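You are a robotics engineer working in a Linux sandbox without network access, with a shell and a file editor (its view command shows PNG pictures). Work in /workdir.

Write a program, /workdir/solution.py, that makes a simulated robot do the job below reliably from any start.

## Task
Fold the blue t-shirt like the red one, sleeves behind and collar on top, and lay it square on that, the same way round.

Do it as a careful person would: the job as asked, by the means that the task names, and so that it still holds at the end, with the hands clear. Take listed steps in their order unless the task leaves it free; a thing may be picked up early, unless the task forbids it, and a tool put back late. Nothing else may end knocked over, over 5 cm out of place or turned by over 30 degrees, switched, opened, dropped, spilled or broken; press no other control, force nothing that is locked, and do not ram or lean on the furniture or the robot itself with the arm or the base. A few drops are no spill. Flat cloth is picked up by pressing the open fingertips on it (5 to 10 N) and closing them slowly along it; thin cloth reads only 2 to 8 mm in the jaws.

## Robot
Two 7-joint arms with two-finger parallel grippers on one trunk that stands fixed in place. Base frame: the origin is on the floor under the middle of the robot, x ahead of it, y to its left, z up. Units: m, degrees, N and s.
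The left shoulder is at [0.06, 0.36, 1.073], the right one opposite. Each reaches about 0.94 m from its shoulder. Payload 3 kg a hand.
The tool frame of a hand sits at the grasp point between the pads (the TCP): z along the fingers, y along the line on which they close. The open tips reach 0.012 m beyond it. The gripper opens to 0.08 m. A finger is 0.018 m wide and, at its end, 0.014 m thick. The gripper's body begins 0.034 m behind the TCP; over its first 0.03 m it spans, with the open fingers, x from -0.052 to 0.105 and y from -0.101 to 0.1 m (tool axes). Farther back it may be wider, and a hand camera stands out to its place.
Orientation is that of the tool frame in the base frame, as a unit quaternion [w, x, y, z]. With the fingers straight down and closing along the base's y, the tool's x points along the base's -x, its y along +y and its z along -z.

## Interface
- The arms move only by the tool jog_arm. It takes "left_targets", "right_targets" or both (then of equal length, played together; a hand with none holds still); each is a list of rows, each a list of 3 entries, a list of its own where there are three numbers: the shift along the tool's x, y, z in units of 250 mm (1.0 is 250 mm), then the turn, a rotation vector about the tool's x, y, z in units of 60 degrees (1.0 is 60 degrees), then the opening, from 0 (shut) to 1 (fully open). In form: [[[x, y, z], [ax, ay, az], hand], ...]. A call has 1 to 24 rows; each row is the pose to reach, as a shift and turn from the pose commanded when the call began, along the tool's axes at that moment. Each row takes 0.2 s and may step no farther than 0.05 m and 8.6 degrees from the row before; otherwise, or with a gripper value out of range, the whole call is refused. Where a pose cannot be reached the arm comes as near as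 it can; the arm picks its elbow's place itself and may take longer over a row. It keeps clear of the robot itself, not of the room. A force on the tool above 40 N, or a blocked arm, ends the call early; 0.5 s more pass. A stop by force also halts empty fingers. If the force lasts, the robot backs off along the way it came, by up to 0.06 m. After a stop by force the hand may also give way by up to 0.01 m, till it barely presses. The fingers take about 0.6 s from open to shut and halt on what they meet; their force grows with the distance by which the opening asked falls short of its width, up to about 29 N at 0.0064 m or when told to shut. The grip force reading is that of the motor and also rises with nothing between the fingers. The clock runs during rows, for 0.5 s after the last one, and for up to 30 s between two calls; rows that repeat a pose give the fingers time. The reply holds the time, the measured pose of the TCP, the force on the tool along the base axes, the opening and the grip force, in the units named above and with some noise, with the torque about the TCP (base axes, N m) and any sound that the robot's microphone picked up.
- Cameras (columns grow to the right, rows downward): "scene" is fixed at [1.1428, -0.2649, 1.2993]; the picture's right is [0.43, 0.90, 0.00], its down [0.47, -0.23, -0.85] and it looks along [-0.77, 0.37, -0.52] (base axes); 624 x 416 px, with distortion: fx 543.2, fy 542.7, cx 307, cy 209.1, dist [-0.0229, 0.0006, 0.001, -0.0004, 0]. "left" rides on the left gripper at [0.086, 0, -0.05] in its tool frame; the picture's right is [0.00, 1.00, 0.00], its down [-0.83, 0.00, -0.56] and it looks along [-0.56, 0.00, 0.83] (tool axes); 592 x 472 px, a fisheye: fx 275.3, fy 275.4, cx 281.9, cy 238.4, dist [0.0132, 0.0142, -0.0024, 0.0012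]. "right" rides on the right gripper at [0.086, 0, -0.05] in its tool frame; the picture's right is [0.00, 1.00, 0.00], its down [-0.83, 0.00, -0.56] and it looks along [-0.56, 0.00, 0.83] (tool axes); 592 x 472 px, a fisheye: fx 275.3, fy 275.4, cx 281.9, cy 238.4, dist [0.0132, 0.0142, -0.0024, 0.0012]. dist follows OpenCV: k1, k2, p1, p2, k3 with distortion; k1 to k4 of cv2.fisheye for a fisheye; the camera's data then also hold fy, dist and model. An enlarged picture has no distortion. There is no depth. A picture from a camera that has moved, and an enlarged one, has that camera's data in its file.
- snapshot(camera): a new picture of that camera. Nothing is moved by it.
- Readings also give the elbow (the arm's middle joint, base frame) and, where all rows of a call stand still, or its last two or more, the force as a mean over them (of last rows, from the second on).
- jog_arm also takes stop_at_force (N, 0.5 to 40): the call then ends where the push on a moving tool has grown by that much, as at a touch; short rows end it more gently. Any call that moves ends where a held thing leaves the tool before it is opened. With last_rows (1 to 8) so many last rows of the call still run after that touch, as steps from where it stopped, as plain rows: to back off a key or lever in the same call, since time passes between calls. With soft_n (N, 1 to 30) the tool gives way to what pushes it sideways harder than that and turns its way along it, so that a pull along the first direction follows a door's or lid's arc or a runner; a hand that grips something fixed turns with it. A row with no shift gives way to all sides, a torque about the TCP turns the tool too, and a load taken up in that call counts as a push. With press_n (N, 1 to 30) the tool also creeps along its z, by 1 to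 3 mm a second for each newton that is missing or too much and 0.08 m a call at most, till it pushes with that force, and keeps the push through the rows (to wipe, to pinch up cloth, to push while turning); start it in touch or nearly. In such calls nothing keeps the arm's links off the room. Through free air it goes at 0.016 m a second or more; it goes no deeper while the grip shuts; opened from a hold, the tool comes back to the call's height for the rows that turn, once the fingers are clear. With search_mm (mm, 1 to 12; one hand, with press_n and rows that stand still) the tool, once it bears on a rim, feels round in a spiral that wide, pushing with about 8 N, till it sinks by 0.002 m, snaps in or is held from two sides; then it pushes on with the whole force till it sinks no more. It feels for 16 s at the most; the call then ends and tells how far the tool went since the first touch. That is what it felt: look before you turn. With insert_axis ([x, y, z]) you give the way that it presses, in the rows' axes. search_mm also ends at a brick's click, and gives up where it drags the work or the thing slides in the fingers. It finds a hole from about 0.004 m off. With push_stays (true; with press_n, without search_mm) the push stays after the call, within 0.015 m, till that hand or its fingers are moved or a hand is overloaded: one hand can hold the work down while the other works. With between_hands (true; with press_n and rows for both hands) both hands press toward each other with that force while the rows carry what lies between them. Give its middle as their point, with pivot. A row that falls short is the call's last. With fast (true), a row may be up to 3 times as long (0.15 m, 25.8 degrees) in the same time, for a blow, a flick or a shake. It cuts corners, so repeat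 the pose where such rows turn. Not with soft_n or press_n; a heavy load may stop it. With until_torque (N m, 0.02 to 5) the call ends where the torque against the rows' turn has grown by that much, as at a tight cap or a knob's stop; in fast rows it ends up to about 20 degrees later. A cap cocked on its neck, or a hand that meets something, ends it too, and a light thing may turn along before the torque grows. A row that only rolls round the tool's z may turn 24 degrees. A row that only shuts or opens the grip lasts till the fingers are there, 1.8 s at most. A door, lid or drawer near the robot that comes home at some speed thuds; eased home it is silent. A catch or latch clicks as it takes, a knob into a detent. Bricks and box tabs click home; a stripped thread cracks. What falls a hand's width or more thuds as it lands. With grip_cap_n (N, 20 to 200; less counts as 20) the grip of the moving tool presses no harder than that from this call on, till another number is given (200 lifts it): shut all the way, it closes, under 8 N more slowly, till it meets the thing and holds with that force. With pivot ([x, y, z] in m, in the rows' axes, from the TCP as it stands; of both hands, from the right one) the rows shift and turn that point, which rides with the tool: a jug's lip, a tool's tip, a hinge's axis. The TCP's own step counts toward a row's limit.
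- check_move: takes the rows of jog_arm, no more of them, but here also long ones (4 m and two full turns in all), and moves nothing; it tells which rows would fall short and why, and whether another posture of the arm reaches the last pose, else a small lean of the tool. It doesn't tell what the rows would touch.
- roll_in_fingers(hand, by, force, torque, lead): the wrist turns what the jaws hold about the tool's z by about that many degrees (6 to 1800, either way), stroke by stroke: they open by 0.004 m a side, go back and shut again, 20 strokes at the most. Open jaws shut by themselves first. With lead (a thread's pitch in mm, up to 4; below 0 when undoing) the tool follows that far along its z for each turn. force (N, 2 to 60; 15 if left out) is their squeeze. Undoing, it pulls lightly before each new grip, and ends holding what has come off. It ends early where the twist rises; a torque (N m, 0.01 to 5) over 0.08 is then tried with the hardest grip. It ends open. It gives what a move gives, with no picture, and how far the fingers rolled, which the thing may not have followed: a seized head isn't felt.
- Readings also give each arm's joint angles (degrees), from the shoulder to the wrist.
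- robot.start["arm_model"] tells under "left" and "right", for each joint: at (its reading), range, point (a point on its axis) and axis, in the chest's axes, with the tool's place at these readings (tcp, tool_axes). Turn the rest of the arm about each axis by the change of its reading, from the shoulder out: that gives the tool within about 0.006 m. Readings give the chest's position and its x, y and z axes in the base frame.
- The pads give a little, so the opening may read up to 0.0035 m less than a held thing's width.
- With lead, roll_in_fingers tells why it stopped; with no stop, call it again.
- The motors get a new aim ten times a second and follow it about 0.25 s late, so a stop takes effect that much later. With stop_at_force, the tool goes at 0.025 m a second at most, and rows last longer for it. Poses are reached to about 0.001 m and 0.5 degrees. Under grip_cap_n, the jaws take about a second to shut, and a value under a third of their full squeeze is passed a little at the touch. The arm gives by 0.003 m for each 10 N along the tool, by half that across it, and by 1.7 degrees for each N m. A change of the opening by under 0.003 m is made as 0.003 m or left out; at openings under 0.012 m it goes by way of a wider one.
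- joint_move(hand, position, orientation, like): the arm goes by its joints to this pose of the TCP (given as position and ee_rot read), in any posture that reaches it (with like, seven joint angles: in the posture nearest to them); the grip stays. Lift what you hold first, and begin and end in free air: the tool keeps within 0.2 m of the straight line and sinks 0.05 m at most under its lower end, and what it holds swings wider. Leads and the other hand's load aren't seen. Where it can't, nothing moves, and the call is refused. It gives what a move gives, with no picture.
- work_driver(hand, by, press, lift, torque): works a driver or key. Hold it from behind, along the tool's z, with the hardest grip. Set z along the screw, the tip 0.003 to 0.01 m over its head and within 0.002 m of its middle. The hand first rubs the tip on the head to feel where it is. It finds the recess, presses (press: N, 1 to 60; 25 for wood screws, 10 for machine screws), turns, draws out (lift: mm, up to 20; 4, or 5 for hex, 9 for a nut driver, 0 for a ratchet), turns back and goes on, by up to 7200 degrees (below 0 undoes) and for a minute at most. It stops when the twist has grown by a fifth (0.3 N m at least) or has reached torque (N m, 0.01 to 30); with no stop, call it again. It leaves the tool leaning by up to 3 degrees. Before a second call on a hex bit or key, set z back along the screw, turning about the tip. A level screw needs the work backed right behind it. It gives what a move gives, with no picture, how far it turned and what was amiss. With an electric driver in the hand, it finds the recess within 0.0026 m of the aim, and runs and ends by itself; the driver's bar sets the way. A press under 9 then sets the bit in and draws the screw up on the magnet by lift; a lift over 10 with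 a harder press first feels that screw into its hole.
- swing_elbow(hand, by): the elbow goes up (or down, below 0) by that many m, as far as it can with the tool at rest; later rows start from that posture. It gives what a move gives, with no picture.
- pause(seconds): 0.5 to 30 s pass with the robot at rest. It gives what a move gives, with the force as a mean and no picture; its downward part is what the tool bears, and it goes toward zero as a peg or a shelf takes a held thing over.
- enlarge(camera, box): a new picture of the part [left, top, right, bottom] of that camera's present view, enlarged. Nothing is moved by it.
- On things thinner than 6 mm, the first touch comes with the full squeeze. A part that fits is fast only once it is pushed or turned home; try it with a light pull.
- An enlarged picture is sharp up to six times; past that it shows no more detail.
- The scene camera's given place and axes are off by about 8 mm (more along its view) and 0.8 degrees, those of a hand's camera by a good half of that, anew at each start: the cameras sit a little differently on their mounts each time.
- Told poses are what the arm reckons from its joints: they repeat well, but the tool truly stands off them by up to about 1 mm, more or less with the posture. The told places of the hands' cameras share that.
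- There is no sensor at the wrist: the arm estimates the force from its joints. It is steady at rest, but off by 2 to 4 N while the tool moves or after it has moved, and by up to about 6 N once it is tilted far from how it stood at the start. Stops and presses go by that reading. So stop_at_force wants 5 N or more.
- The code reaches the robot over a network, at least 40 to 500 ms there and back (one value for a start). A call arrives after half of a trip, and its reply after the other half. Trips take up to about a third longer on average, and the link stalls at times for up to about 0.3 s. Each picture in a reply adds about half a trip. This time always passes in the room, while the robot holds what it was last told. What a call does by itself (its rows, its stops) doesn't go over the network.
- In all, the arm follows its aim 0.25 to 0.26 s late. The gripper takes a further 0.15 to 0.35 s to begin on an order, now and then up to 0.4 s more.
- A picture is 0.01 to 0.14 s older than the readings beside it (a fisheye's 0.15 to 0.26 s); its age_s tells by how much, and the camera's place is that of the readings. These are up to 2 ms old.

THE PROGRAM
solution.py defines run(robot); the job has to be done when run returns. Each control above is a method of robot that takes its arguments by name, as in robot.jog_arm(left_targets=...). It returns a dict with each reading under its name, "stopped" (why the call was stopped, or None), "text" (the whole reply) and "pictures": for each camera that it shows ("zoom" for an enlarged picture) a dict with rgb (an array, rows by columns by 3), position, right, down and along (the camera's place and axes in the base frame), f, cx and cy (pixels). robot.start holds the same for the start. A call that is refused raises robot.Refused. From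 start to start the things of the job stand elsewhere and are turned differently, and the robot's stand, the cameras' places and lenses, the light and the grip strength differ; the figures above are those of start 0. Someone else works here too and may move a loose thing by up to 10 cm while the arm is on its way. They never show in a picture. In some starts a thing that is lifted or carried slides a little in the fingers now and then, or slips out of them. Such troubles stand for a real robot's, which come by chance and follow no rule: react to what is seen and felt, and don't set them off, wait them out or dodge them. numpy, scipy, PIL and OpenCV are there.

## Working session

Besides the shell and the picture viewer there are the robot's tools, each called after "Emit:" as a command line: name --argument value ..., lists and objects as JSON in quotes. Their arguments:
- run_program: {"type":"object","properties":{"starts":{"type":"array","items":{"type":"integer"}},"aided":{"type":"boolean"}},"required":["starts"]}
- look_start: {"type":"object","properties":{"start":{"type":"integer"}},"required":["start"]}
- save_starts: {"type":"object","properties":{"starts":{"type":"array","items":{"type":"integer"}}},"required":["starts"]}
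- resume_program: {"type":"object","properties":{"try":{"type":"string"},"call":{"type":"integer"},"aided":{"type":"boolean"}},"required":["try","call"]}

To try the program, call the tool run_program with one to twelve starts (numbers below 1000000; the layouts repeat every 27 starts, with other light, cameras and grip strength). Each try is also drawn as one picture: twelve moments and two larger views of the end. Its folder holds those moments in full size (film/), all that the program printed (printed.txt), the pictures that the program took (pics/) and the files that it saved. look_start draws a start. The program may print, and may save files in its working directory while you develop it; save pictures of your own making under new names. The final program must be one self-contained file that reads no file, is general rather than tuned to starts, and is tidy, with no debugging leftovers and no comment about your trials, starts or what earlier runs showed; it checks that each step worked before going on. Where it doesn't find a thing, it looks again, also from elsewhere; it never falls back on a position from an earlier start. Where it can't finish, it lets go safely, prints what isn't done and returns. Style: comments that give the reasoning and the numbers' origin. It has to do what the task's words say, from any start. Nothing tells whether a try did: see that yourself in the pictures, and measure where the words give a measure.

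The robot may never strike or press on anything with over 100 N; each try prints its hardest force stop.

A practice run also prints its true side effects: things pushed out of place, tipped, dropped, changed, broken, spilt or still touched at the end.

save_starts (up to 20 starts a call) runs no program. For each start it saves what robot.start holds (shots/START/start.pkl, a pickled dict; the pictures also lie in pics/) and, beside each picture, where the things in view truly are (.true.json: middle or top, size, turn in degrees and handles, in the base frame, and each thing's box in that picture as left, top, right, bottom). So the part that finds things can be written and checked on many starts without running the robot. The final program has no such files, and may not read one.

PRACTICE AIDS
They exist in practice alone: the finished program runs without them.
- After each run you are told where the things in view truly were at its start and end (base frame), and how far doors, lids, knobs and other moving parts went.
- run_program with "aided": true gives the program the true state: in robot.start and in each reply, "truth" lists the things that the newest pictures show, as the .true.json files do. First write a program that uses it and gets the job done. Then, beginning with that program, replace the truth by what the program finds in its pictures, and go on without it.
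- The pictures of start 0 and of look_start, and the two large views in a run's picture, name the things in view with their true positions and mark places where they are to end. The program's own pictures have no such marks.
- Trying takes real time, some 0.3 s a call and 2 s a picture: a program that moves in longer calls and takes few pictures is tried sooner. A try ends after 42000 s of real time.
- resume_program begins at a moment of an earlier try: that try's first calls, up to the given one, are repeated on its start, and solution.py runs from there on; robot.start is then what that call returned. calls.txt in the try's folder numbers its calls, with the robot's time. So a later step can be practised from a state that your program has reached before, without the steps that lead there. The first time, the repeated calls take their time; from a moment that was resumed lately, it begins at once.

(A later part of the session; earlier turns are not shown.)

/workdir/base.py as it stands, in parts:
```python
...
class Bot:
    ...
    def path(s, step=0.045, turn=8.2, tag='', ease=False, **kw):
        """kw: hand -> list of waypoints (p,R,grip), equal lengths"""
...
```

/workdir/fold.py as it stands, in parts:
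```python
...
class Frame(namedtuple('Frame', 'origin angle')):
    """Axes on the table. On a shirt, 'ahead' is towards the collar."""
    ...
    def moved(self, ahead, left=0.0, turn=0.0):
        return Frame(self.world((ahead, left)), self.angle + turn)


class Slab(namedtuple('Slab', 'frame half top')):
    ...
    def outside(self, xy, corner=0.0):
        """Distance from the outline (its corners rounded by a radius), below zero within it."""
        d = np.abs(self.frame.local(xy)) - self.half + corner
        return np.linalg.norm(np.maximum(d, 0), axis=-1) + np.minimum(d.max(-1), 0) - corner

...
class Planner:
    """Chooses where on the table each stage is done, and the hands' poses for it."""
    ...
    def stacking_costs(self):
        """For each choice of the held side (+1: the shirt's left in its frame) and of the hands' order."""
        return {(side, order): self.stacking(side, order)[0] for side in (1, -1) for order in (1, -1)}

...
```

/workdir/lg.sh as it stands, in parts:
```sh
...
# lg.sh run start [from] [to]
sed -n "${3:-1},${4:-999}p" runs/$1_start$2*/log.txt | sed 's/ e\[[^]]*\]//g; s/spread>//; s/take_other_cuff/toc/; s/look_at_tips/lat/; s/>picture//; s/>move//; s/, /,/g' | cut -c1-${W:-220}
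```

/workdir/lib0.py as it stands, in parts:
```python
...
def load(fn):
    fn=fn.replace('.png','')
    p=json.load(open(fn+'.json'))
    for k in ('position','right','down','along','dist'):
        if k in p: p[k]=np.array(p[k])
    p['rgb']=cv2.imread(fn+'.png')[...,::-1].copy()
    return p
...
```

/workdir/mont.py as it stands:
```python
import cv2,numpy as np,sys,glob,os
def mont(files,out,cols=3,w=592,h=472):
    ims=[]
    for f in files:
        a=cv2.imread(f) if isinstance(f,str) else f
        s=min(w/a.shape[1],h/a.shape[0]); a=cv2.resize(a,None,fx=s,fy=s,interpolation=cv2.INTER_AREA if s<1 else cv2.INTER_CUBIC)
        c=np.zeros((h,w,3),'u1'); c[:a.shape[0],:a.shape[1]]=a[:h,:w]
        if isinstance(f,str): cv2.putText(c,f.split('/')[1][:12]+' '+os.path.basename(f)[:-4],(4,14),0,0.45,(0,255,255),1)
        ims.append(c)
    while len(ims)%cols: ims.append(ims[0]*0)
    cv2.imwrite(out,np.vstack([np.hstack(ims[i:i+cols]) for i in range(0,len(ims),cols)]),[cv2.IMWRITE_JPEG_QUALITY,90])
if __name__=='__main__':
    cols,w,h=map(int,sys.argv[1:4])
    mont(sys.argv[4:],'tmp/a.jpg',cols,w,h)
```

View /workdir/tmp/a.jpg

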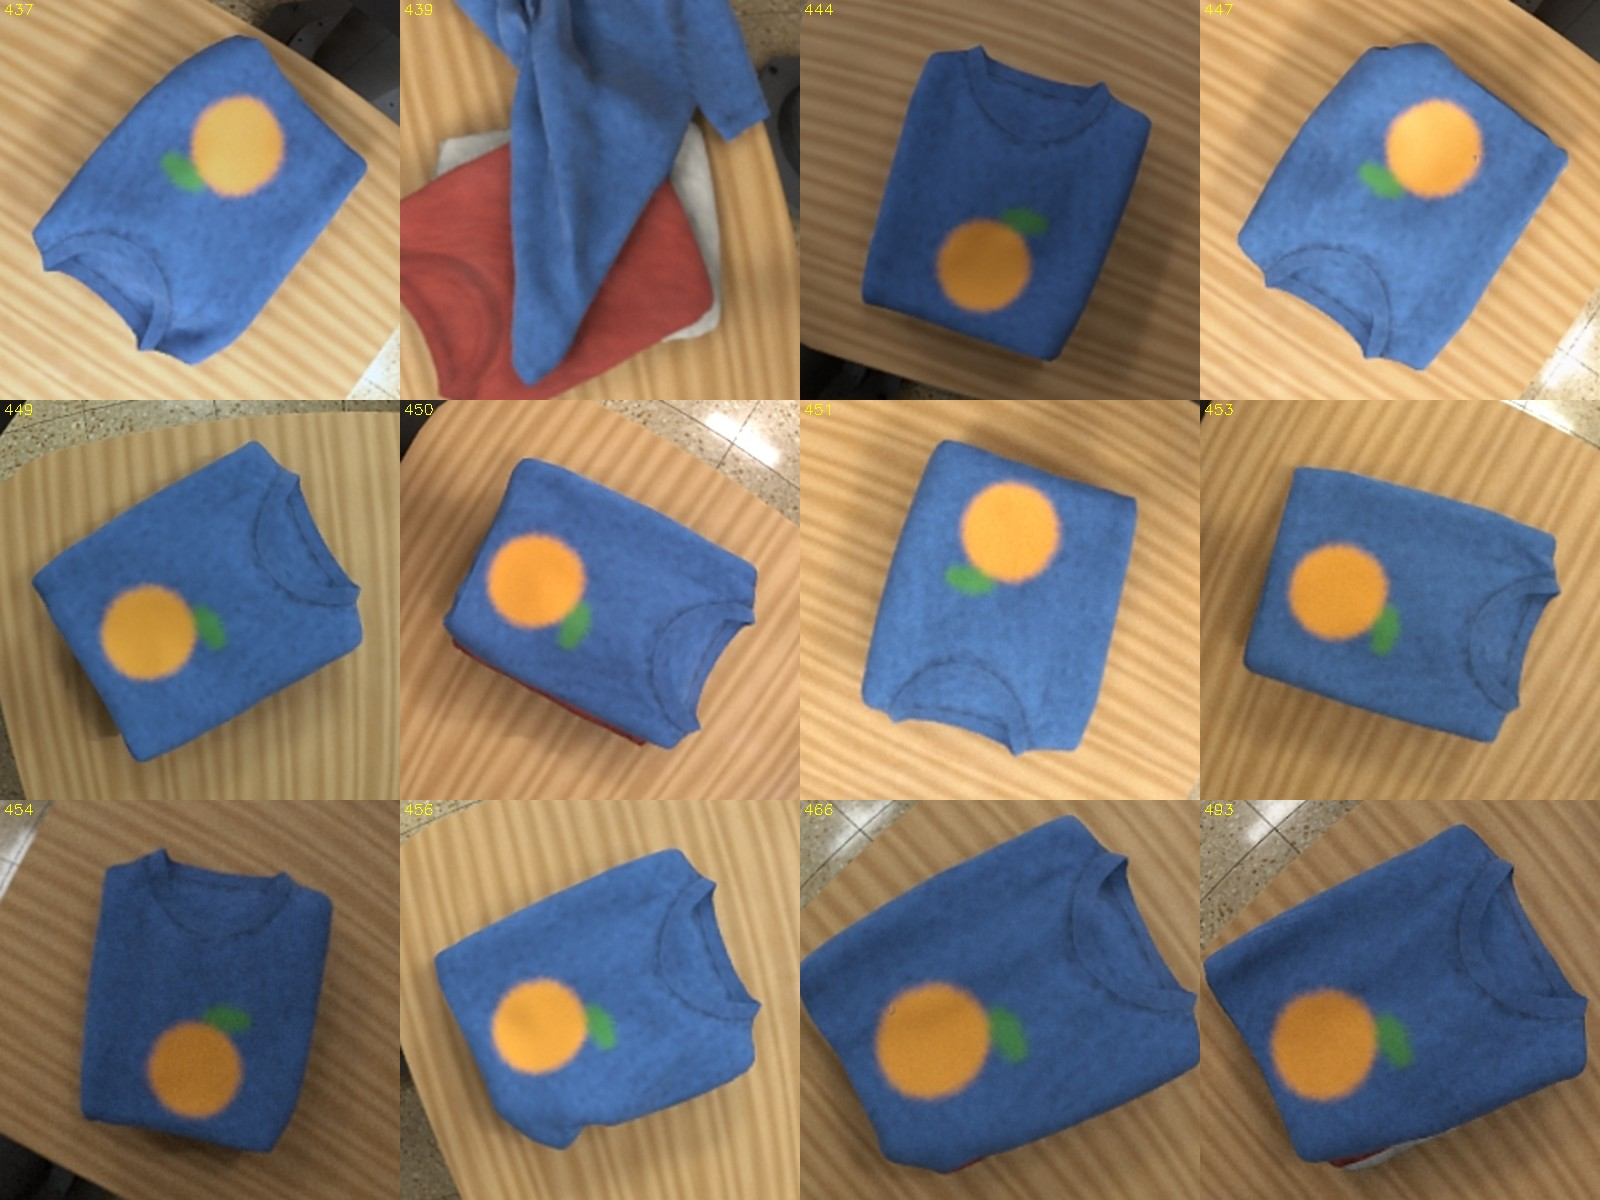

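```bash
cd /workdir && sed -n 1,505p src/b_vision.py | sed -n 250,505p
```

```text
    (left, a), (right, b) = (edge_line(outline, frame, s, -0.08, 0.08) for s in (1, -1))
    frame = frame.moved(0, (left + right) / 2, np.degrees((a + b) / 2))
    return Slab(frame._replace(angle=wrap(frame.angle)), np.array([max(size), left - right]) / 2, top)


def shirt_shape(view):
    """The blue shirt with its print: mask, outline, and the print's middle or None."""
    blue, red = is_blue(view.rgb), is_red(view.rgb)
    r, g, b = channels(view.rgb)
    # The print lies within the shirt's hull. It is much more saturated than wood, except in
    # an overexposed picture, where it still makes a hole or a narrow bay in the cloth.
    within = cv2.fillConvexPoly(np.zeros(blue.shape, 'u1'), cv2.convexHull(main_blob(blue, 4)[1]), 1) > 0
    cloth = blue | within & (g > 1.1 * r)     # with the print's green leaf
    warm = within & ~cloth & ~grown(red, 2) & (r > 1.2 * b)
    vivid = opened(warm & (b / r < 0.72 * np.median((b / r)[view.seen & ~within & ~red])), 3)
    orange, middle = vivid | opened(warm & main_blob(cloth & within, 20)[0], 3), None
    if orange.any() and view.area(disc := main_blob(orange)[0]) > 0.3 * np.pi / 4 * DISC**2:
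        vivid, middle = vivid | disc, fit_disc(view, disc)
    return *view.blob(cloth | grown(vivid, 4) & within), middle


def fit_disc(view, orange):
    """Middle of the print, of which a part may be folded away."""
    rim = view.blob(orange)[1]
    centre = rim.mean(0)
    for tolerance in (0.02, 0.01, 0.006, 0.004, 0.004):
        d = rim - centre
        r = np.linalg.norm(d, axis=1)
        on = r > np.percentile(r, 75) - tolerance      # a cut-off side lies inside the circle
        # The last row holds the radius loosely to the known one.
        terms = np.r_[np.c_[d[on] / r[on, None], np.ones(on.sum())], [[0, 0, 4]]]
        centre = centre + np.linalg.lstsq(terms, np.r_[r[on], 4 * DISC / 2], rcond=None)[0][:2]
    return centre


def find_corners(outline):
    """Corners of a lying shirt as (misfit, tip, direction into the cloth), likely cuff tips first."""
    if cv2.contourArea(outline.astype('f4'), True) < 0:
        outline = outline[::-1]
    arm = 16                                  # outline points lie about 1 mm apart
    back, on = outline - np.roll(outline, arm, 0), np.roll(outline, -arm, 0) - outline
    turn = wrap(np.degrees(np.arctan2(on[:, 1], on[:, 0]) - np.arctan2(back[:, 1], back[:, 0])))
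    turn = gaussian_filter(turn, 1.5, mode='wrap')
    corners = np.flatnonzero((turn > 45) & (turn == maximum_filter(turn, 2 * arm, mode='wrap')))
    middle = outline.mean(0)
    reach = np.linalg.norm(outline - middle, axis=1)
    found = []
    for n, i in enumerate(corners):
        # A cuff is a straight edge of known length between two square corners.
        # The sleeve slants down, so its tip is the corner farther from the middle.
        # Failing a cuff, the corner that stands out farthest will do.
        misfit = 9 - 25 * reach[i]
        for j, way in ((corners[(n + 1) % len(corners)], 1), (corners[n - 1], -1)):
            if reach[j] < reach[i]:
                edge = outline[(i + way * np.arange(way * (j - i) % len(outline))) % len(outline)]
                chord = outline[j] - outline[i]
                bulge = np.abs((edge - outline[i]) @ unit(bearing(chord) + 90)).max()
                misfit = min(misfit, abs(np.linalg.norm(chord) - CUFF) / 0.01 + bulge / 0.005
                             + (abs(turn[i] - 85) + abs(turn[j] - 85)) / 45)
        found.append((misfit, outline[i], bearing(on[i] - back[i])))
    return sorted(found, key=lambda corner: corner[0])


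def grooves(view, blob):
    """How much darker than its surroundings each spot of a shirt is: seams and edges of folds."""
    shade = cv2.GaussianBlur(np.log(view.rgb.astype('f4').sum(-1) + 24), (0, 0), 1.2)
    return np.minimum(cv2.morphologyEx(shade, cv2.MORPH_BLACKHAT, disc_kernel(5)), 0.08) * shrunk(blob, 3)


def find_neck(view, blob, guess, within=0.05):
    """Lowest point of the collar's front seam, a dark arc, near a guess; or None.

    The view must have the shirt's axes and a step of 1 mm.
    """
    arc = np.zeros((141, 141), 'f4')          # the lowest 40 mm of the seam, which is 100 mm wide there
    cv2.ellipse(arc, (70 + 72, 70), (72, 56), 0, 117, 243, 1.0, 2)
    arc = cv2.GaussianBlur(arc, (0, 0), 1.5) - cv2.GaussianBlur(arc, (0, 0), 7)
    match = cv2.filter2D(grooves(view, blob), -1, arc / np.abs(arc).sum())
    match *= np.linalg.norm(view.xy - guess, axis=-1) < within
    if match.max() < 0.009:                   # the seam gives about 0.02
        return None
    return view.xy[np.unravel_index(match.argmax(), match.shape)]


def collar_on_top(view, blob, frame, ahead):
    """Where in a frame the collar's seam is; it has to be near the frame's middle line, so far ahead."""
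    neck = find_neck(view, blob, frame.world((ahead, 0)))
    if neck is None:
        raise Failed('the collar does not show')
    return frame.local(neck)


def flap_hides_front(pic, edge, z):
    """Whether the shoulders lie folded over the print, about the line across a frame's origin.

    Their edge then crosses the body, and they show the back of the collar, not its deep front seam.
    """
    view = TopView(pic, edge.moved(0, 0, 180), z, 0.3)
    blob = main_blob(is_blue(view.rgb))[0]
    below, across = np.moveaxis(view.local, -1, 0)
    lines = cv2.GaussianBlur(grooves(view, blob) * (np.abs(below - 0.095) < 0.055), (0, 0), sigmaX=1, sigmaY=4)
    darkest = np.median(lines.max(1)[np.abs(np.abs(across[:, 0]) - 0.095) < 0.035])
    # That edge gives 0.08, the weave and soft folds 0.04 at the most.
    return darkest > 0.058 and find_neck(view, blob, edge.world((-0.035, 0)), 0.035) is None


def measure_spread(pic, guess, table):
    """Frame of the spread shirt, its origin on the line to lift it by, and its outline."""
    view = TopView(pic, guess, table.top + LAYER, 0.34)
    _, outline, disc = shirt_shape(view)
    # The side seams run straight from the armpits, just below the print, to the table's edge.
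    frame = guess.moved(0.03) if disc is None else Frame(disc, guess.angle)
    sides, armpits, rim = [], [], frame.local(outline)
    for side in (1, -1):
        ends = [e for e in np.arange(-0.08, -0.16, -0.005)
                if table.outside(frame.world((e, side * BODY / 2))) < 0]
        offset, slope = edge_line(outline, frame, side, min(ends, default=-0.08), -0.03)
        sleeve = (side * (rim[:, 1] - offset - slope * rim[:, 0]) > 0.02) & (rim[:, 0] > -0.08)
        sides.append((offset, slope))
        armpits.append(rim[sleeve, 0].min(initial=1))
    (left, a), (right, b) = sides
    width = left - right - CREASE * (a - b)
    if abs(width - BODY) > 0.03 or abs(left + right) / 2 > 0.03 or abs(a - b) > 0.25 or max(armpits) > 0.08:
        raise Failed('the spread shirt does not lie flat')
    # The part above the sleeves' tips lies folded back, under the shirt or else over the print.
    if disc is None:
        frame = frame.moved(np.mean(armpits) + 0.006, (left + right) / 2, np.degrees((a + b) / 2))
    else:
        frame = frame.moved(0, (left + right) / 4, np.degrees((a + b) / 2))
    rim = frame.local(outline)
    tops = [rim[np.abs(rim[:, 1] - y) < 0.005, 0].max(initial=0) for y in (HALF_HOLD, -HALF_HOLD)]
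    if disc is None and not flap_hides_front(pic, frame.moved(np.mean(tops)), table.top + 2 * LAYER):
        raise FaceDown('the spread shirt shows its back')
    # Unfolded, the shoulders are 0.133 above the print where the hands go; keep the jaws clear of that flap.
    return frame.moved(-np.clip(0.133 - 2 * min(tops) + 0.027, CREASE, CREASE + 0.01)), outline


def measure_halved(pic, guess, table):
    """Frame of the doubled shirt, its origin in the middle of the fold, its length and outline."""
    view = TopView(pic, guess, table.top + 2 * LAYER, 0.36)
    blob, outline, disc = shirt_shape(view)
    if disc is None:
        raise FaceDown('the front of the doubled shirt does not show')
    back, slope = edge_line(outline, Frame(disc, guess.angle + 90), 1, -0.13, 0.13)
    frame = Frame(disc, guess.angle).moved(-back, 0, np.degrees(slope))
    neck = collar_on_top(view, blob, frame, back + NECK)
    rim = frame.local(outline)
    length = rim[np.abs(rim[:, 1]) < 0.1, 0].max()
    widths = [edge_line(outline, frame, side, 0.02, 0.14)[0] for side in (1, -1)]
    print(f'doubled: {length:.3f} long, fold {back:.3f} below the print, collar at {neck.round(3)}')
    # Beyond these limits the hem would stick out, or the parcel be too long or lopsided.
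    if back < CREASE - 0.015 or length > LENGTH + 0.023 or abs(neck[1]) > 0.022 or np.abs(widths).min() < 0.125:
        raise Failed('the doubled shirt is askew')
    # The top half's centre line runs through print and collar; go half way from the fold's normal to it.
    return frame.moved(0, 0, np.degrees(neck[1] / NECK) / 2), length, outline


def measure_parcel(pic, pile):
    """How far the parcel is from neat: the worst of its faults, as a share of what the task allows."""
    view = TopView(pic, pile.frame, pile.top + 0.02, 0.3)
    blob, outline, _ = shirt_shape(view)
    neck = collar_on_top(view, blob, pile.frame, pile.half[0] - 0.07)
    rim = pile.frame.local(outline)
    low, high = rim.min(0), rim.max(0)
    edges = np.r_[low + pile.half, high - pile.half]
    size = high - low - 2 * pile.half
    # Whatever reaches beyond the straight run of a side or of the fold sticks out.
    out = []
    for turn, axis in ((0, 0), (180, 0), (90, 1)):
        frame = pile.frame.moved(0, 0, turn)
        offset, slope = edge_line(outline, frame, 1, 0.03 - pile.half[axis], pile.half[axis] - 0.03)
        p = frame.local(outline)
        out.append((p[:, 1] - offset - slope * p[:, 0]).max())
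    filled = view.area(blob) / np.prod(high - low)
    off_centre = neck[1] - (low[1] + high[1]) / 2
    print(f'parcel: edges off by {edges.round(3)}, size by {size.round(3)}, collar by {off_centre:.3f},'
          f' sticks out by {max(out):.3f}, fills {filled:.2f} of its rectangle')
    return max(np.abs(np.r_[edges, size, off_centre]).max() / 0.025, max(out) / 0.015, (1 - filled) / 0.22)


def lies_as_before(pic, outline, z, spot, radius):
    """Whether the shirt around a spot still has the outline that was measured."""
    view = TopView(pic, Frame(spot, 0), z, radius, 0.002)
    cells = np.round((outline - view.xy[0, 0]) / view.step).astype('i4')
    was = cv2.fillPoly(np.zeros(view.seen.shape, 'u1'), [cells], 1)
    now = is_blue(view.rgb)
    gone, come = view.seen & ~now & shrunk(was, 6), now & ~grown(was, 6)
    # The print isn't blue: allow for its area where the view is large enough to hold it.
    allowed = 0.04 * view.area(view.seen)
    return view.area(come) < allowed and view.area(gone) < allowed + 1.3 * DISC**2 * (radius > 0.1)


def track_pile(pics, pile):
    """The pile's place from pictures in which the hanging shirt hides part of it."""
    def fit(turn):
        views = [TopView(p, pile.frame.moved(0, 0, turn), pile.top - 0.015, 0.3, 0.003) for p in pics]
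        # Red counts for the pile and bright table against it; cloth and shade tell nothing.
        score = sum(is_red(v.rgb) * 1.0 - (v.seen & ~is_red(v.rgb) & (v.rgb[..., 0] > 1.1 * v.rgb[..., 2]))
                    for v in views)
        box = tuple(int(n) | 1 for n in 2 * pile.half / 0.003)
        sums = cv2.blur(score.astype('f4'), box)
        i = np.unravel_index(sums.argmax(), sums.shape)
        return sums[i], turn, views[0].xy[i], sums[len(sums) // 2, len(sums) // 2]
    best, turn, centre, _ = max((fit(t) for t in range(-24, 25, 2)), key=lambda f: f[0])
    if np.linalg.norm(centre - pile.frame.origin) < 0.018 or fit(0)[3] > 0.85 * best or best < 0.3:
        return pile
    print('the pile has been moved')
    return pile._replace(frame=Frame(centre, pile.frame.angle + turn))


def lowest_tips(pic, hook):
    """Directions from the camera to the tips along the lower edge of a shirt that hangs from a point."""
    across = at(unit(bearing(hook - pic['position']) + 90), 0)
    lateral, drop = np.arange(-0.2, 0.2, 0.002), np.arange(0.08, 0.6, 0.002)
    rgb, seen = sample(pic, hook + lateral[None, :, None] * across - drop[:, None, None] * UP)
    r, g, b = channels(rgb)
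    # On its shady side the cloth is dark, and its rim as grey as the walls. Black things
    # in the room are so too: grey counts only within 0.01 of what is plainly blue.
    room = seen & (g > np.percentile(g[seen], 50)) & (g < 255) & (b < 1.5 * r)
    dark = seen & (r < 0.5 * np.percentile(r[seen], 75))
    blueness = cv2.blur(b, (3, 3)) / cv2.blur(r, (3, 3)) / np.median((b / r)[room])
    core = opened(dark & (blueness > 1.15), 1) | opened(seen & (blueness > 1.55), 2)
    blob, _ = main_blob(core | dark & (blueness > 0.93) & grown(core, 5), close=1)
    depth = np.where(blob, drop[:, None], 0).max(0)
    tips = []
    for i in find_peaks(gaussian_filter(depth, 0.7), height=0.2, prominence=0.005, distance=10)[0]:
        near = (np.abs(lateral - lateral[i]) < 0.014) & (np.abs(depth - depth[i]) < 0.004)
        ray = hook + lateral[near].mean() * across - depth[near].max() * UP - pic['position']
        tips.append(ray / np.linalg.norm(ray))
    return tips


def crossing(lines):
    """The point nearest to lines of sight (eye, direction), and the farthest that one of them passes from it."""
    across = np.array([np.eye(3) - np.outer(ray, ray) for _, ray in lines])
    eyes = np.array([eye for eye, _ in lines])
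    point = np.linalg.lstsq(across.sum(0), np.einsum('nij,nj->i', across, eyes), rcond=None)[0]
    return point, np.linalg.norm(np.einsum('nij,nj->ni', across, point - eyes), axis=1).max()


def hanging_tips(pics, hook):
    """The tips of a hanging shirt on which several pictures agree, from the lowest up."""
    sights = [[None] + [(pic['position'], ray) for ray in lowest_tips(pic, hook)] for pic in pics]
    found = []
    for choice in product(*sights):
        lines = [line for line in choice if line]
        if len(lines) >= 2:
            point, miss = crossing(lines)
            if miss < 0.003 * len(lines) and np.linalg.norm((point - hook)[:2]) < 0.14 and hook[2] - point[2] < 0.54:
                found.append((miss - len(lines), point, {id(line) for line in lines}))
    tips, used = [], set()
    for _, point, lines in sorted(found, key=lambda f: f[0]):
        if not lines & used and all(np.linalg.norm(point - tip) > 0.03 for tip in tips):
            tips.append(point)
            used |= lines
    return sorted(tips, key=lambda tip: tip[2])
```

```bash
cd /workdir && for s in 439 466 493; do echo == $s; grep -n "slide_pile" runs/029_start$s/log.txt | sed 's/ e\[[^]]*\]//g; s/, /,/g' | cut -c1-200 | grep -v "raise_el\|part_arms\|reach_out" | head -14; done; python3 - <<'E'
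import pickle
for s in (439,466,493):
    print(s)
    last=None
    for fn,st,r in pickle.load(open(f'/workdir/runs/029_start{s}/snaps.pkl','rb')):
        t=[(t['name'][:12],t['centre'],t['yaw']) for t in r.get('truth',[]) if 'blue' not in t['name'] and 'shirt' in t['name']]
        if t and t!=last: print(' ',fn,st[:40],t); last=t
E
```

```text
== 439
107:104 [1770] t=217.7 stack>slide_pile>travel>move n7F l[0.812,0.58,0.95] F-0.5 w0.08 r[0.364,-0.573,1.091] F0.9 w0.08 
108:105 [1774] t=224.1 stack>slide_pile>travel>move n24 l[0.794,0.532,0.748] F-0.5 w0.08 r[0.363,-0.573,1.09] F-0.4 w0.08 
109:106 [1782] t=229.0 stack>slide_pile>move n21 l[0.76,0.228,0.746] F0.3 w0.08 r[0.363,-0.572,1.091] F-1.4 w0.08 
110:107 [1783] t=229.9 stack>slide_pile>move n1 l[0.763,0.253,0.746] F-0.7 w0.08 r[0.363,-0.573,1.09] F-1.7 w0.08 
144:139 [2582] t=294.6 return_pile>slide_pile>travel>move n10F l[0.765,0.155,1.003] F-2.2 w0.08 r[0.363,-0.572,1.09] F-0.4 w0.08  !! left hand out of reach,approached as far as the arm can: row 3 (row
147:142 [2585] t=298.1 return_pile>slide_pile>travel>move>move n8F l[0.764,0.154,1.002] F-2.5 w0.08 r[0.363,-0.572,1.09] F-0.3 w0.08  !! left hand out of reach,approached as far as the arm can: row 1 
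154:149 [2596] t=311.1 return_pile>slide_pile>travel>move n6F l[0.746,0.064,0.958] F-0.7 w0.08 r[0.363,-0.572,1.091] F-2.7 w0.08  !! left hand out of reach,approached as far as the arm can: row 6 (row
157:152 [2599] t=315.5 return_pile>slide_pile>travel>move>move n1 l[0.748,0.064,0.957] F-0.3 w0.08 r[0.363,-0.572,1.091] F-1.9 w0.08  !! left hand out of reach,approached as far as the arm can: row 1 
306:291 [5287] t=549.4 return_pile>slide_pile>travel>move n9F l[0.797,0.184,1.008] F-1.1 w0.08 r[0.363,-0.572,1.09] F-0.8 w0.0796  !! left hand out of reach,approached as far as the arm can: row 2 (ro
309:294 [5289] t=553.8 return_pile>slide_pile>travel>move>move n8F l[0.797,0.184,1.007] F-1.2 w0.08 r[0.363,-0.573,1.09] F0.1 w0.0796  !! left hand out of reach,approached as far as the arm can: row 1
316:301 [5298] t=565.8 return_pile>slide_pile>travel>move n6F l[0.753,0.174,0.987] F0.6 w0.08 r[0.363,-0.572,1.09] F0.4 w0.0796  !! left hand out of reach,approached as far as the arm can: row 5 (row 
319:304 [5300] t=569.6 return_pile>slide_pile>travel>move>move n2F l[0.753,0.173,0.986] F-0.1 w0.08 r[0.363,-0.572,1.09] F-0.2 w0.0796  !! left hand out of reach,approached as far as the arm can: row 
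== 466
125:121 [2052] t=250.0 stack>slide_pile>travel>move n7F l[0.812,0.579,0.953] F-1.5 w0.0799 r[0.364,-0.574,1.088] F-1.2 w0.0799 
126:122 [2057] t=255.7 stack>slide_pile>travel>move n24 l[0.794,0.531,0.746] F-0.9 w0.0799 r[0.364,-0.572,1.09] F1.7 w0.0799 
127:123 [2067] t=260.8 stack>slide_pile>move n21 l[0.761,0.227,0.746] F-1.2 w0.0799 r[0.364,-0.572,1.09] F1.6 w0.0799 
128:124 [2068] t=261.9 stack>slide_pile>move n1 l[0.764,0.252,0.747] F-0.7 w0.0799 r[0.363,-0.572,1.09] F1.3 w0.0799 
159:154 [3081] t=323.4 return_pile>slide_pile>travel>move n4F l[0.744,0.045,0.95] F-0.2 w0.0799 r[0.362,-0.573,1.09] F-1.3 w0.0796 
160:155 [3085] t=330.0 return_pile>slide_pile>travel>move n24 l[0.716,0.003,0.747] F0.7 w0.0799 r[0.363,-0.571,1.09] F-1.3 w0.0796 
161:156 [3165] t=335.0 return_pile>slide_pile>move n21 l[0.787,0.291,0.752] F9.8 w0.0799 r[0.363,-0.572,1.09] F-0.3 w0.0796 
162:157 [3181] t=336.8 return_pile>slide_pile>move n1 l[0.781,0.269,0.748] F0.2 w0.0799 r[0.363,-0.571,1.09] F-0.9 w0.0796 
== 493
105:102 [1863] t=212.2 stack>slide_pile>travel>move n7F l[0.81,0.581,0.95] F0.2 w0.08 r[0.363,-0.571,1.091] F-2.8 w0.08 
106:103 [1867] t=218.7 stack>slide_pile>travel>move n24 l[0.796,0.53,0.748] F-0.1 w0.08 r[0.362,-0.572,1.091] F-2.3 w0.08 
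107:104 [1875] t=223.7 stack>slide_pile>move n21 l[0.761,0.228,0.748] F-0.3 w0.08 r[0.362,-0.572,1.091] F-1.3 w0.08 
108:105 [1876] t=224.9 stack>slide_pile>move n1 l[0.764,0.254,0.749] F0.3 w0.08 r[0.362,-0.572,1.091] F-2.9 w0.08 
139:135 [3029] t=288.1 return_pile>slide_pile>travel>move n4F l[0.749,0.047,0.95] F-1.5 w0.08 r[0.363,-0.572,1.09] F-2.5 w0.08 
140:136 [3033] t=293.7 return_pile>slide_pile>travel>move n24 l[0.724,0.01,0.763] F-0.9 w0.08 r[0.363,-0.572,1.091] F-1.5 w0.08  !! left hand out of reach,approached as far as the arm can: row 23 (row
141:137 [3087] t=296.0 return_pile>slide_pile>move n20 l[0.742,0.091,0.764] F1.3 w0.08 r[0.363,-0.572,1.091] F-2.3 w0.08 !! stopped in row 8 (left hand): the force on the tool passed its limit at 40 N
142:138 [3098] t=297.2 return_pile>slide_pile>move n1 l[0.736,0.066,0.764] F-2.0 w0.08 r[0.363,-0.572,1.091] F-2.2 w0.08 
146:142 [3103] t=303.1 return_pile>slide_pile>travel>move n2F l[0.763,0.119,0.952] F-1.0 w0.08 r[0.363,-0.572,1.09] F-1.4 w0.08 
147:143 [3107] t=308.9 return_pile>slide_pile>travel>move n24 l[0.738,0.074,0.746] F-0.6 w0.08 r[0.363,-0.572,1.09] F-1.8 w0.08 
148:144 [3181] t=313.1 return_pile>slide_pile>move n16 l[0.798,0.291,0.746] F-0.8 w0.08 r[0.363,-0.572,1.09] F-1.8 w0.08 
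149:145 [3189] t=314.3 return_pile>slide_pile>move n1 l[0.792,0.267,0.747] F-1.8 w0.08 r[0.363,-0.572,1.09] F-1.7 w0.08 
153:149 [3195] t=320.8 return_pile>slide_pile>travel>move n12F l[0.817,0.422,0.994] F-2.1 w0.08 r[0.363,-0.572,1.09] F-1.9 w0.08  !! left hand out of reach,approached as far as the arm can: row 5 (row
156:152 [3198] t=324.1 return_pile>slide_pile>travel>move>move n8F l[0.816,0.422,0.993] F-1.5 w0.08 r[0.363,-0.572,1.09] F-2.3 w0.08  !! left hand out of reach,approached as far as the arm can: row 1 
439
  pics/001_scene.png survey>search>picture [('folded red t', [0.781, 0.405, 0.761], -97.0), ('folded white', [0.787, 0.399, 0.74], -98.0)]
  pics/032_left.png survey>picture [('folded red t', [0.781, 0.405, 0.761], -97.0)]
  pics/045_left.png survey>look>picture [('folded red t', [0.781, 0.405, 0.761], -97.0), ('folded white', [0.787, 0.399, 0.74], -98.0)]
  pics/136_left.png stack>look_at_pile>look>picture [('folded red t', [0.748, 0.128, 0.761], -99.0), ('folded white', [0.755, 0.121, 0.74], -99.0)]
  pics/160_left.png check>look>picture [('folded red t', [0.748, 0.129, 0.761], -99.0), ('folded white', [0.755, 0.121, 0.74], -100.0)]
  pics/317_left.png halve>look_at_pile>look>picture [('folded red t', [0.783, 0.143, 0.761], -81.0), ('folded white', [0.755, 0.121, 0.74], -100.0)]
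466
  pics/001_scene.png survey>search>picture [('folded red t', [0.781, 0.405, 0.761], -97.0)]
  pics/009_left.png survey>calibrate>picture [('folded red t', [0.781, 0.405, 0.761], -97.0), ('folded white', [0.787, 0.399, 0.74], -98.0)]
  pics/061_left.png spread>take_cuff>find_shirt>look>picture [('folded red t', [0.78, 0.405, 0.761], -97.0), ('folded white', [0.787, 0.399, 0.74], -98.0)]
  pics/083_left.png spread>take_cuff>find_shirt>look>picture [('folded red t', [0.78, 0.405, 0.761], -97.0)]
  pics/088_left.png spread>take_cuff>take>picture [('folded red t', [0.78, 0.405, 0.761], -97.0), ('folded white', [0.787, 0.399, 0.74], -98.0)]
  pics/129_right.png halve>take>picture [('folded white', [0.787, 0.399, 0.74], -98.0)]
  pics/144_left.png stack>look_at_pile>look>picture [('folded red t', [0.78, 0.405, 0.761], -97.0), ('folded white', [0.787, 0.399, 0.74], -98.0)]
  pics/156_left.png stack>look_at_pile>look>picture [('folded red t', [0.75, 0.127, 0.761], -98.0), ('folded white', [0.757, 0.121, 0.74], -99.0)]
  pics/193_left.png return_pile>look_at_pile>look>picture [('folded red t', [0.819, 0.391, 0.761], -102.0), ('folded white', [0.825, 0.383, 0.74], -102.0)]
493
  pics/001_scene.png survey>search>picture [('folded red t', [0.781, 0.405, 0.761], -97.0), ('folded white', [0.787, 0.399, 0.74], -98.0)]
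  pics/025_right.png survey>calibrate>picture [('folded red t', [0.781, 0.405, 0.761], -97.0)]
  pics/028_left.png survey>calibrate>picture [('folded red t', [0.781, 0.405, 0.761], -97.0), ('folded white', [0.787, 0.399, 0.74], -98.0)]
  pics/107_right.png halve>take>picture [('folded red t', [0.781, 0.405, 0.761], -97.0)]
  pics/133_left.png stack>look_at_pile>look>picture [('folded red t', [0.748, 0.128, 0.761], -98.0), ('folded white', [0.755, 0.121, 0.74], -99.0)]
  pics/171_left.png return_pile>look_at_pile>look>picture [('folded red t', [0.768, 0.196, 0.761], -101.0), ('folded white', [0.768, 0.172, 0.74], -101.0)]
  pics/179_left.png return_pile>look_at_pile>look>picture [('folded red t', [0.83, 0.409, 0.761], -104.0), ('folded white', [0.83, 0.388, 0.74], -104.0)]
```

```bash
cd /workdir && python3 - <<'E'
import glob,re,os
rows=[]
for d in sorted(glob.glob('runs/02[0-9]_*')):
    f=d+'/log.txt' if os.path.exists(d+'/log.txt') else d+'/printed.txt'
    if not os.path.exists(f): continue
    L=None
    for l in open(f):
        if l.startswith('doubled:'): L=re.findall(r'-?\d+\.\d*',l)
        if l.startswith('parcel:') and L:
            p=re.findall(r'-?\d+\.\d*',l); k=int(d.split('start')[1].split('_')[0])
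            rows.append((float(L[0]),L[1],L[3],d[5:8],k,k%27,p)); L=None
for r in sorted(rows): print(*r[:6],' '.join(r[6]))
E
```

```text
0.222 0.050 0. 025 300 3 0.002 -0.004 0.005 0.003 0.002 0.006 -0.002 0.006 0.93
0.223 0.052 -0.002 026 343 19 -0.003 0.01 0.005 0.004 0.008 -0.007 -0.017 0.009 0.89
0.223 0.052 0. 026 331 7 -0.035 -0.008 -0.032 0.001 0.002 0.01 0.008 0.004 0.90
0.224 0.051 -0.002 029 493 7 -0.001 -0.004 0.002 0.009 0.002 0.012 0.000 0.007 0.86
0.224 0.051 0. 023 142 7 -0.007 0.002 -0.002 0.023 0.006 0.02 -0.012 0.005 0.83
0.225 0.049 0. 025 304 7 -0.007 -0.006 -0.015 0.022 -0.008 0.028 0.002 0.003 0.86
0.225 0.054 -0. 029 449 17 -0. 0.001 0.003 0.007 0.003 0.006 0.000 0.003 0.94
0.226 0.054 -0.002 029 453 21 0. 0.003 0.005 -0. 0.004 -0.004 -0.004 0.002 0.94
0.226 0.054 0.002 025 303 6 -0.001 -0.01 0.002 0.002 0.003 0.011 0.007 0.005 0.89
0.227 0.050 -0.001 029 454 22 0.001 0.001 0.006 0.001 0.005 0. 0.002 0.004 0.92
0.227 0.050 -0.002 029 450 18 0.002 0.014 0.004 0. 0.002 -0.014 -0.005 0.005 0.93
0.227 0.053 -0.004 029 451 19 -0.004 0.001 0. 0.005 0.004 0.003 -0.010 0.004 0.90
0.227 0.055 0.001 026 339 15 -0.004 0.007 0. 0. 0.005 -0.006 -0.011 0.002 0.91
0.228 0.054 0.001 026 333 9 0.003 0.006 0.007 0.008 0.004 0.002 -0.001 0.004 0.93
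0.229 0.056 -0.007 025 307 10 -0.01 -0.002 -0.001 0.001 0.01 0.004 0.005 0.004 0.93
0.229 0.056 0.005 026 330 6 -0.005 0.004 -0.001 0. 0.005 -0.004 -0.006 0.004 0.92
0.23 0.059 0. 023 123 15 -0.008 -0.002 0.007 0.003 0.014 0.005 -0.003 0.004 0.87
0.231 0.056 -0.006 025 305 8 -0.009 -0.006 0.003 -0.001 0.012 0.005 -0.004 0.002 0.90
0.231 0.056 -0.006 025 310 13 -0.004 0.002 0.004 -0.002 0.009 -0.004 -0.005 0.007 0.92
0.231 0.056 0.002 026 358 7 -0.016 0.001 -0.006 0.005 0.01 0.003 -0.004 0.005 0.86
0.231 0.056 0.003 023 116 8 -0.011 0.005 0.001 0.003 0.012 -0.002 -0.005 0.004 0.90
0.232 0.054 0.005 029 444 12 0. -0.007 0.006 -0.002 0.005 0.006 0.001 0.003 0.93
0.232 0.057 -0.006 026 358 7 -0.031 -0.003 -0.023 0.002 0.008 0.004 -0.005 0.006 0.89
0.232 0.057 -0.007 025 301 4 0.004 -0.004 0.005 0.006 0.001 0.011 0.006 0.003 0.89
0.232 0.059 -0.003 023 130 22 -0.005 0.004 0.004 0. 0.01 -0.004 -0.007 0.001 0.92
0.232 0.059 -0.003 025 306 9 0.001 -0.002 0.007 0.007 0.006 0.009 -0.000 0.002 0.90
0.232 0.060 -0. 023 115 7 -0.009 -0.006 -0.002 0.024 0.007 0.029 -0.010 0.010 0.81
0.232 0.060 -0. 026 334 10 -0.016 0.001 0.002 0.007 0.018 0.007 -0.000 0.008 0.88
0.233 0.057 0.003 026 335 11 -0.005 0.009 0.006 0.002 0.011 -0.007 -0.004 0.003 0.92
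0.233 0.060 -0.003 029 447 15 -0.006 -0.009 0.004 0.001 0.01 0.009 -0.003 0.003 0.90
0.234 0.057 -0.007 029 456 24 -0.001 -0.01 0.004 0.001 0.005 0.011 0.005 0.003 0.92
0.234 0.059 -0.006 025 308 11 -0.008 0.001 0.005 0.003 0.013 0.002 -0.002 0.006 0.91
0.234 0.060 -0.008 023 127 19 -0.014 0.001 0.004 0.002 0.017 0.001 -0.011 0.004 0.89
0.235 0.059 -0.004 029 466 7 -0.008 -0.008 0.005 0.005 0.013 0.013 -0.002 0.004 0.85
0.235 0.060 -0.001 025 309 12 -0.005 -0.01 0.005 0.003 0.009 0.014 0.005 0.004 0.91
0.236 0.055 0.006 025 311 14 -0.003 -0.009 0.007 0.002 0.01 0.011 0.005 0.002 0.89
0.238 0.060 -0.004 029 437 5 -0.022 0.002 0.002 0.001 0.024 -0. -0.014 0.008 0.85
0.238 0.061 -0.006 025 302 5 -0.009 -0.01 0.004 0.004 0.014 0.013 -0.002 0.007 0.88
0.249 0.072 -0.005 029 439 7 -0.022 -0. 0.009 0.002 0.031 0.003 -0.014 0.009 0.85
```

```bash
cd /workdir && cat sub.py dev.py && cat > t35.py <<'E'
from dev import *
st=pickle.load(open('runs/029_start466/state.pkl','rb')); P0=st['planner']
pile=P0.pile._replace(frame=F.Frame(np.array([0.780,0.404]),-7.0))
print(P0.table)
for s in (-0.16,-0.20,-0.24,-0.28):
  for th in (0,-10,-20,-25,-30):
    p=pile._replace(frame=pile.frame.moved(0,0,th/2).moved(0,s,th/2))
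    Q=F.Planner(P0.table,p); sc=Q.stacking_costs()
    print(s,th,p.frame.origin.round(3),round(float(P0.table.outside(p.frame.origin)),3),{k:round(float(v),2) for k,v in sc.items() if v<6})
for k in (437,447,451,444,450):
    st=pickle.load(open(f'runs/029_start{k}/state.pkl','rb')); Q=st['planner']; Q=F.Planner(Q.table,Q.pile)
    print(k,Q.pile.frame,{k:round(float(v),2) for k,v in Q.stacking_costs().items() if v<6})
E
python3 t35.py
```

```text
def sub(p,pairs):
    s=open(p).read()
    for a,b in pairs:
        if isinstance(a,tuple):
            assert s.count(a[0])==1,(p,a[0],s.count(a[0]))
            i=s.index(a[0]); j=s.index(a[1],i); s=s[:i]+b+s[j:]
        else:
            assert s.count(a)==1,(p,a,s.count(a)); s=s.replace(a,b)
    open(p,'w').write(s)
import glob, json, pickle, numpy as np, cv2, importlib, os
def build():
    open('/workdir/fold.py','w').write(''.join(open(f).read() for f in sorted(glob.glob('/workdir/src/*.py'))).rstrip()+'\n')
build()
import fold as F
from lib0 import load as load0
import mont
def load(f):
    p=load0(f)
    if p.get('model')=='fisheye':
        # tool pose from the camera pose
        C=np.array([p['right'],p['down'],p['along']]).T; c=np.array([[0,1,0],[-0.829,0,-0.559],[-0.559,0,0.829]]).T
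        R=C@c.T; p['tool']=(p['position']-R@[0.086,0,-0.05],R,0.08)
    return p
def pix(view,xy):
    l=(view.frame.local(xy)-view.local[0,0])/view.step; return np.round(l).astype('i4')
def rect(s): return s.frame.world(np.array([[1,1],[1,-1],[-1,-1],[-1,1]])*s.half)
def show(view,polys=(),pts=(),text=''):
    a=view.rgb[...,::-1].copy()
    for p,c in polys: cv2.polylines(a,[pix(view,p)],True,c,1)
    for p,c in pts: cv2.circle(a,tuple(int(x) for x in pix(view,p)),4,c,1)
    a=np.ascontiguousarray(a.transpose(1,0,2)[::-1,::-1])
    cv2.putText(a,text,(3,14),0,0.45,(255,255,255),3); cv2.putText(a,text,(3,14),0,0.45,(0,0,0),1); return a
def truth(k):
    T={}
    for f in glob.glob(f'/workdir/shots/{k%27}/**/*.true.json',recursive=True):
        for t in json.load(open(f))['things']: T[t['name']]=t
    return T['blue t-shirt'],T['folded red t-shirt']
Slab(frame=Frame(origin=array([0.8525, 0.1325]), angle=np.float64(0.0)), half=array([0.279, 0.419]), top=np.float64(0.7302))
-0.16 0 [0.761 0.245] -0.187 {(-1, -1): 5.97}
-0.16 -10 [0.747 0.247] -0.173 {}
-0.16 -20 [0.733 0.251] -0.16 {}
-0.16 -25 [0.727 0.253] -0.153 {}
-0.16 -30 [0.72  0.256] -0.147 {}
-0.2 0 [0.756 0.205] -0.182 {(1, -1): 3.61, (-1, -1): 2.59}
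-0.2 -10 [0.738 0.208] -0.165 {(-1, -1): 4.78}
-0.2 -20 [0.722 0.213] -0.148 {}
-0.2 -25 [0.713 0.215] -0.14 {}
-0.2 -30 [0.705 0.219] -0.132 {}
-0.24 0 [0.751 0.166] -0.177 {(1, -1): 1.41, (-1, -1): 0.72}
-0.24 -10 [0.73  0.169] -0.157 {(1, -1): 3.91, (-1, -1): 1.37}
-0.24 -20 [0.71  0.174] -0.136 {}
-0.24 -25 [0.7   0.178] -0.126 {}
-0.24 -30 [0.69  0.181] -0.117 {(-1, 1): 5.22}
-0.28 0 [0.746 0.126] -0.172 {(1, -1): 1.11, (-1, -1): 0.97}
-0.28 -10 [0.722 0.13 ] -0.148 {(1, -1): 4.82, (-1, 1): 5.18, (-1, -1): 1.01}
-0.28 -20 [0.698 0.136] -0.125 {(1, 1): 5.49, (-1, 1): 3.56}
-0.28 -25 [0.687 0.14 ] -0.113 {(1, 1): 3.47, (-1, 1): 2.7}
-0.28 -30 [0.675 0.144] -0.102 {(1, 1): 2.09, (-1, 1): 1.79}
437 Frame(origin=array([ 0.44379302, -0.12047282]), angle=np.float64(-7.500849818881534)) {(1, 1): 0.28, (1, -1): 0.56, (-1, 1): 1.26, (-1, -1): 0.96}
447 Frame(origin=array([ 0.49387295, -0.09188316]), angle=np.float64(-1.608969773778881)) {(1, 1): 0.36, (1, -1): 0.47, (-1, 1): 3.12, (-1, -1): 0.56}
451 Frame(origin=array([ 0.54015791, -0.14821844]), angle=np.float64(9.028148174848155)) {(1, 1): 4.7, (1, -1): 0.27, (-1, 1): 4.77, (-1, -1): 0.65}
444 Frame(origin=array([0.56314169, 0.09145738]), angle=np.float64(45.20550697655773)) {(1, -1): 0.24, (-1, -1): 0.25}
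450 Frame(origin=array([0.48057176, 0.24647636]), angle=np.float64(48.594522505658915)) {(1, -1): 0.26, (-1, -1): 0.24}
```

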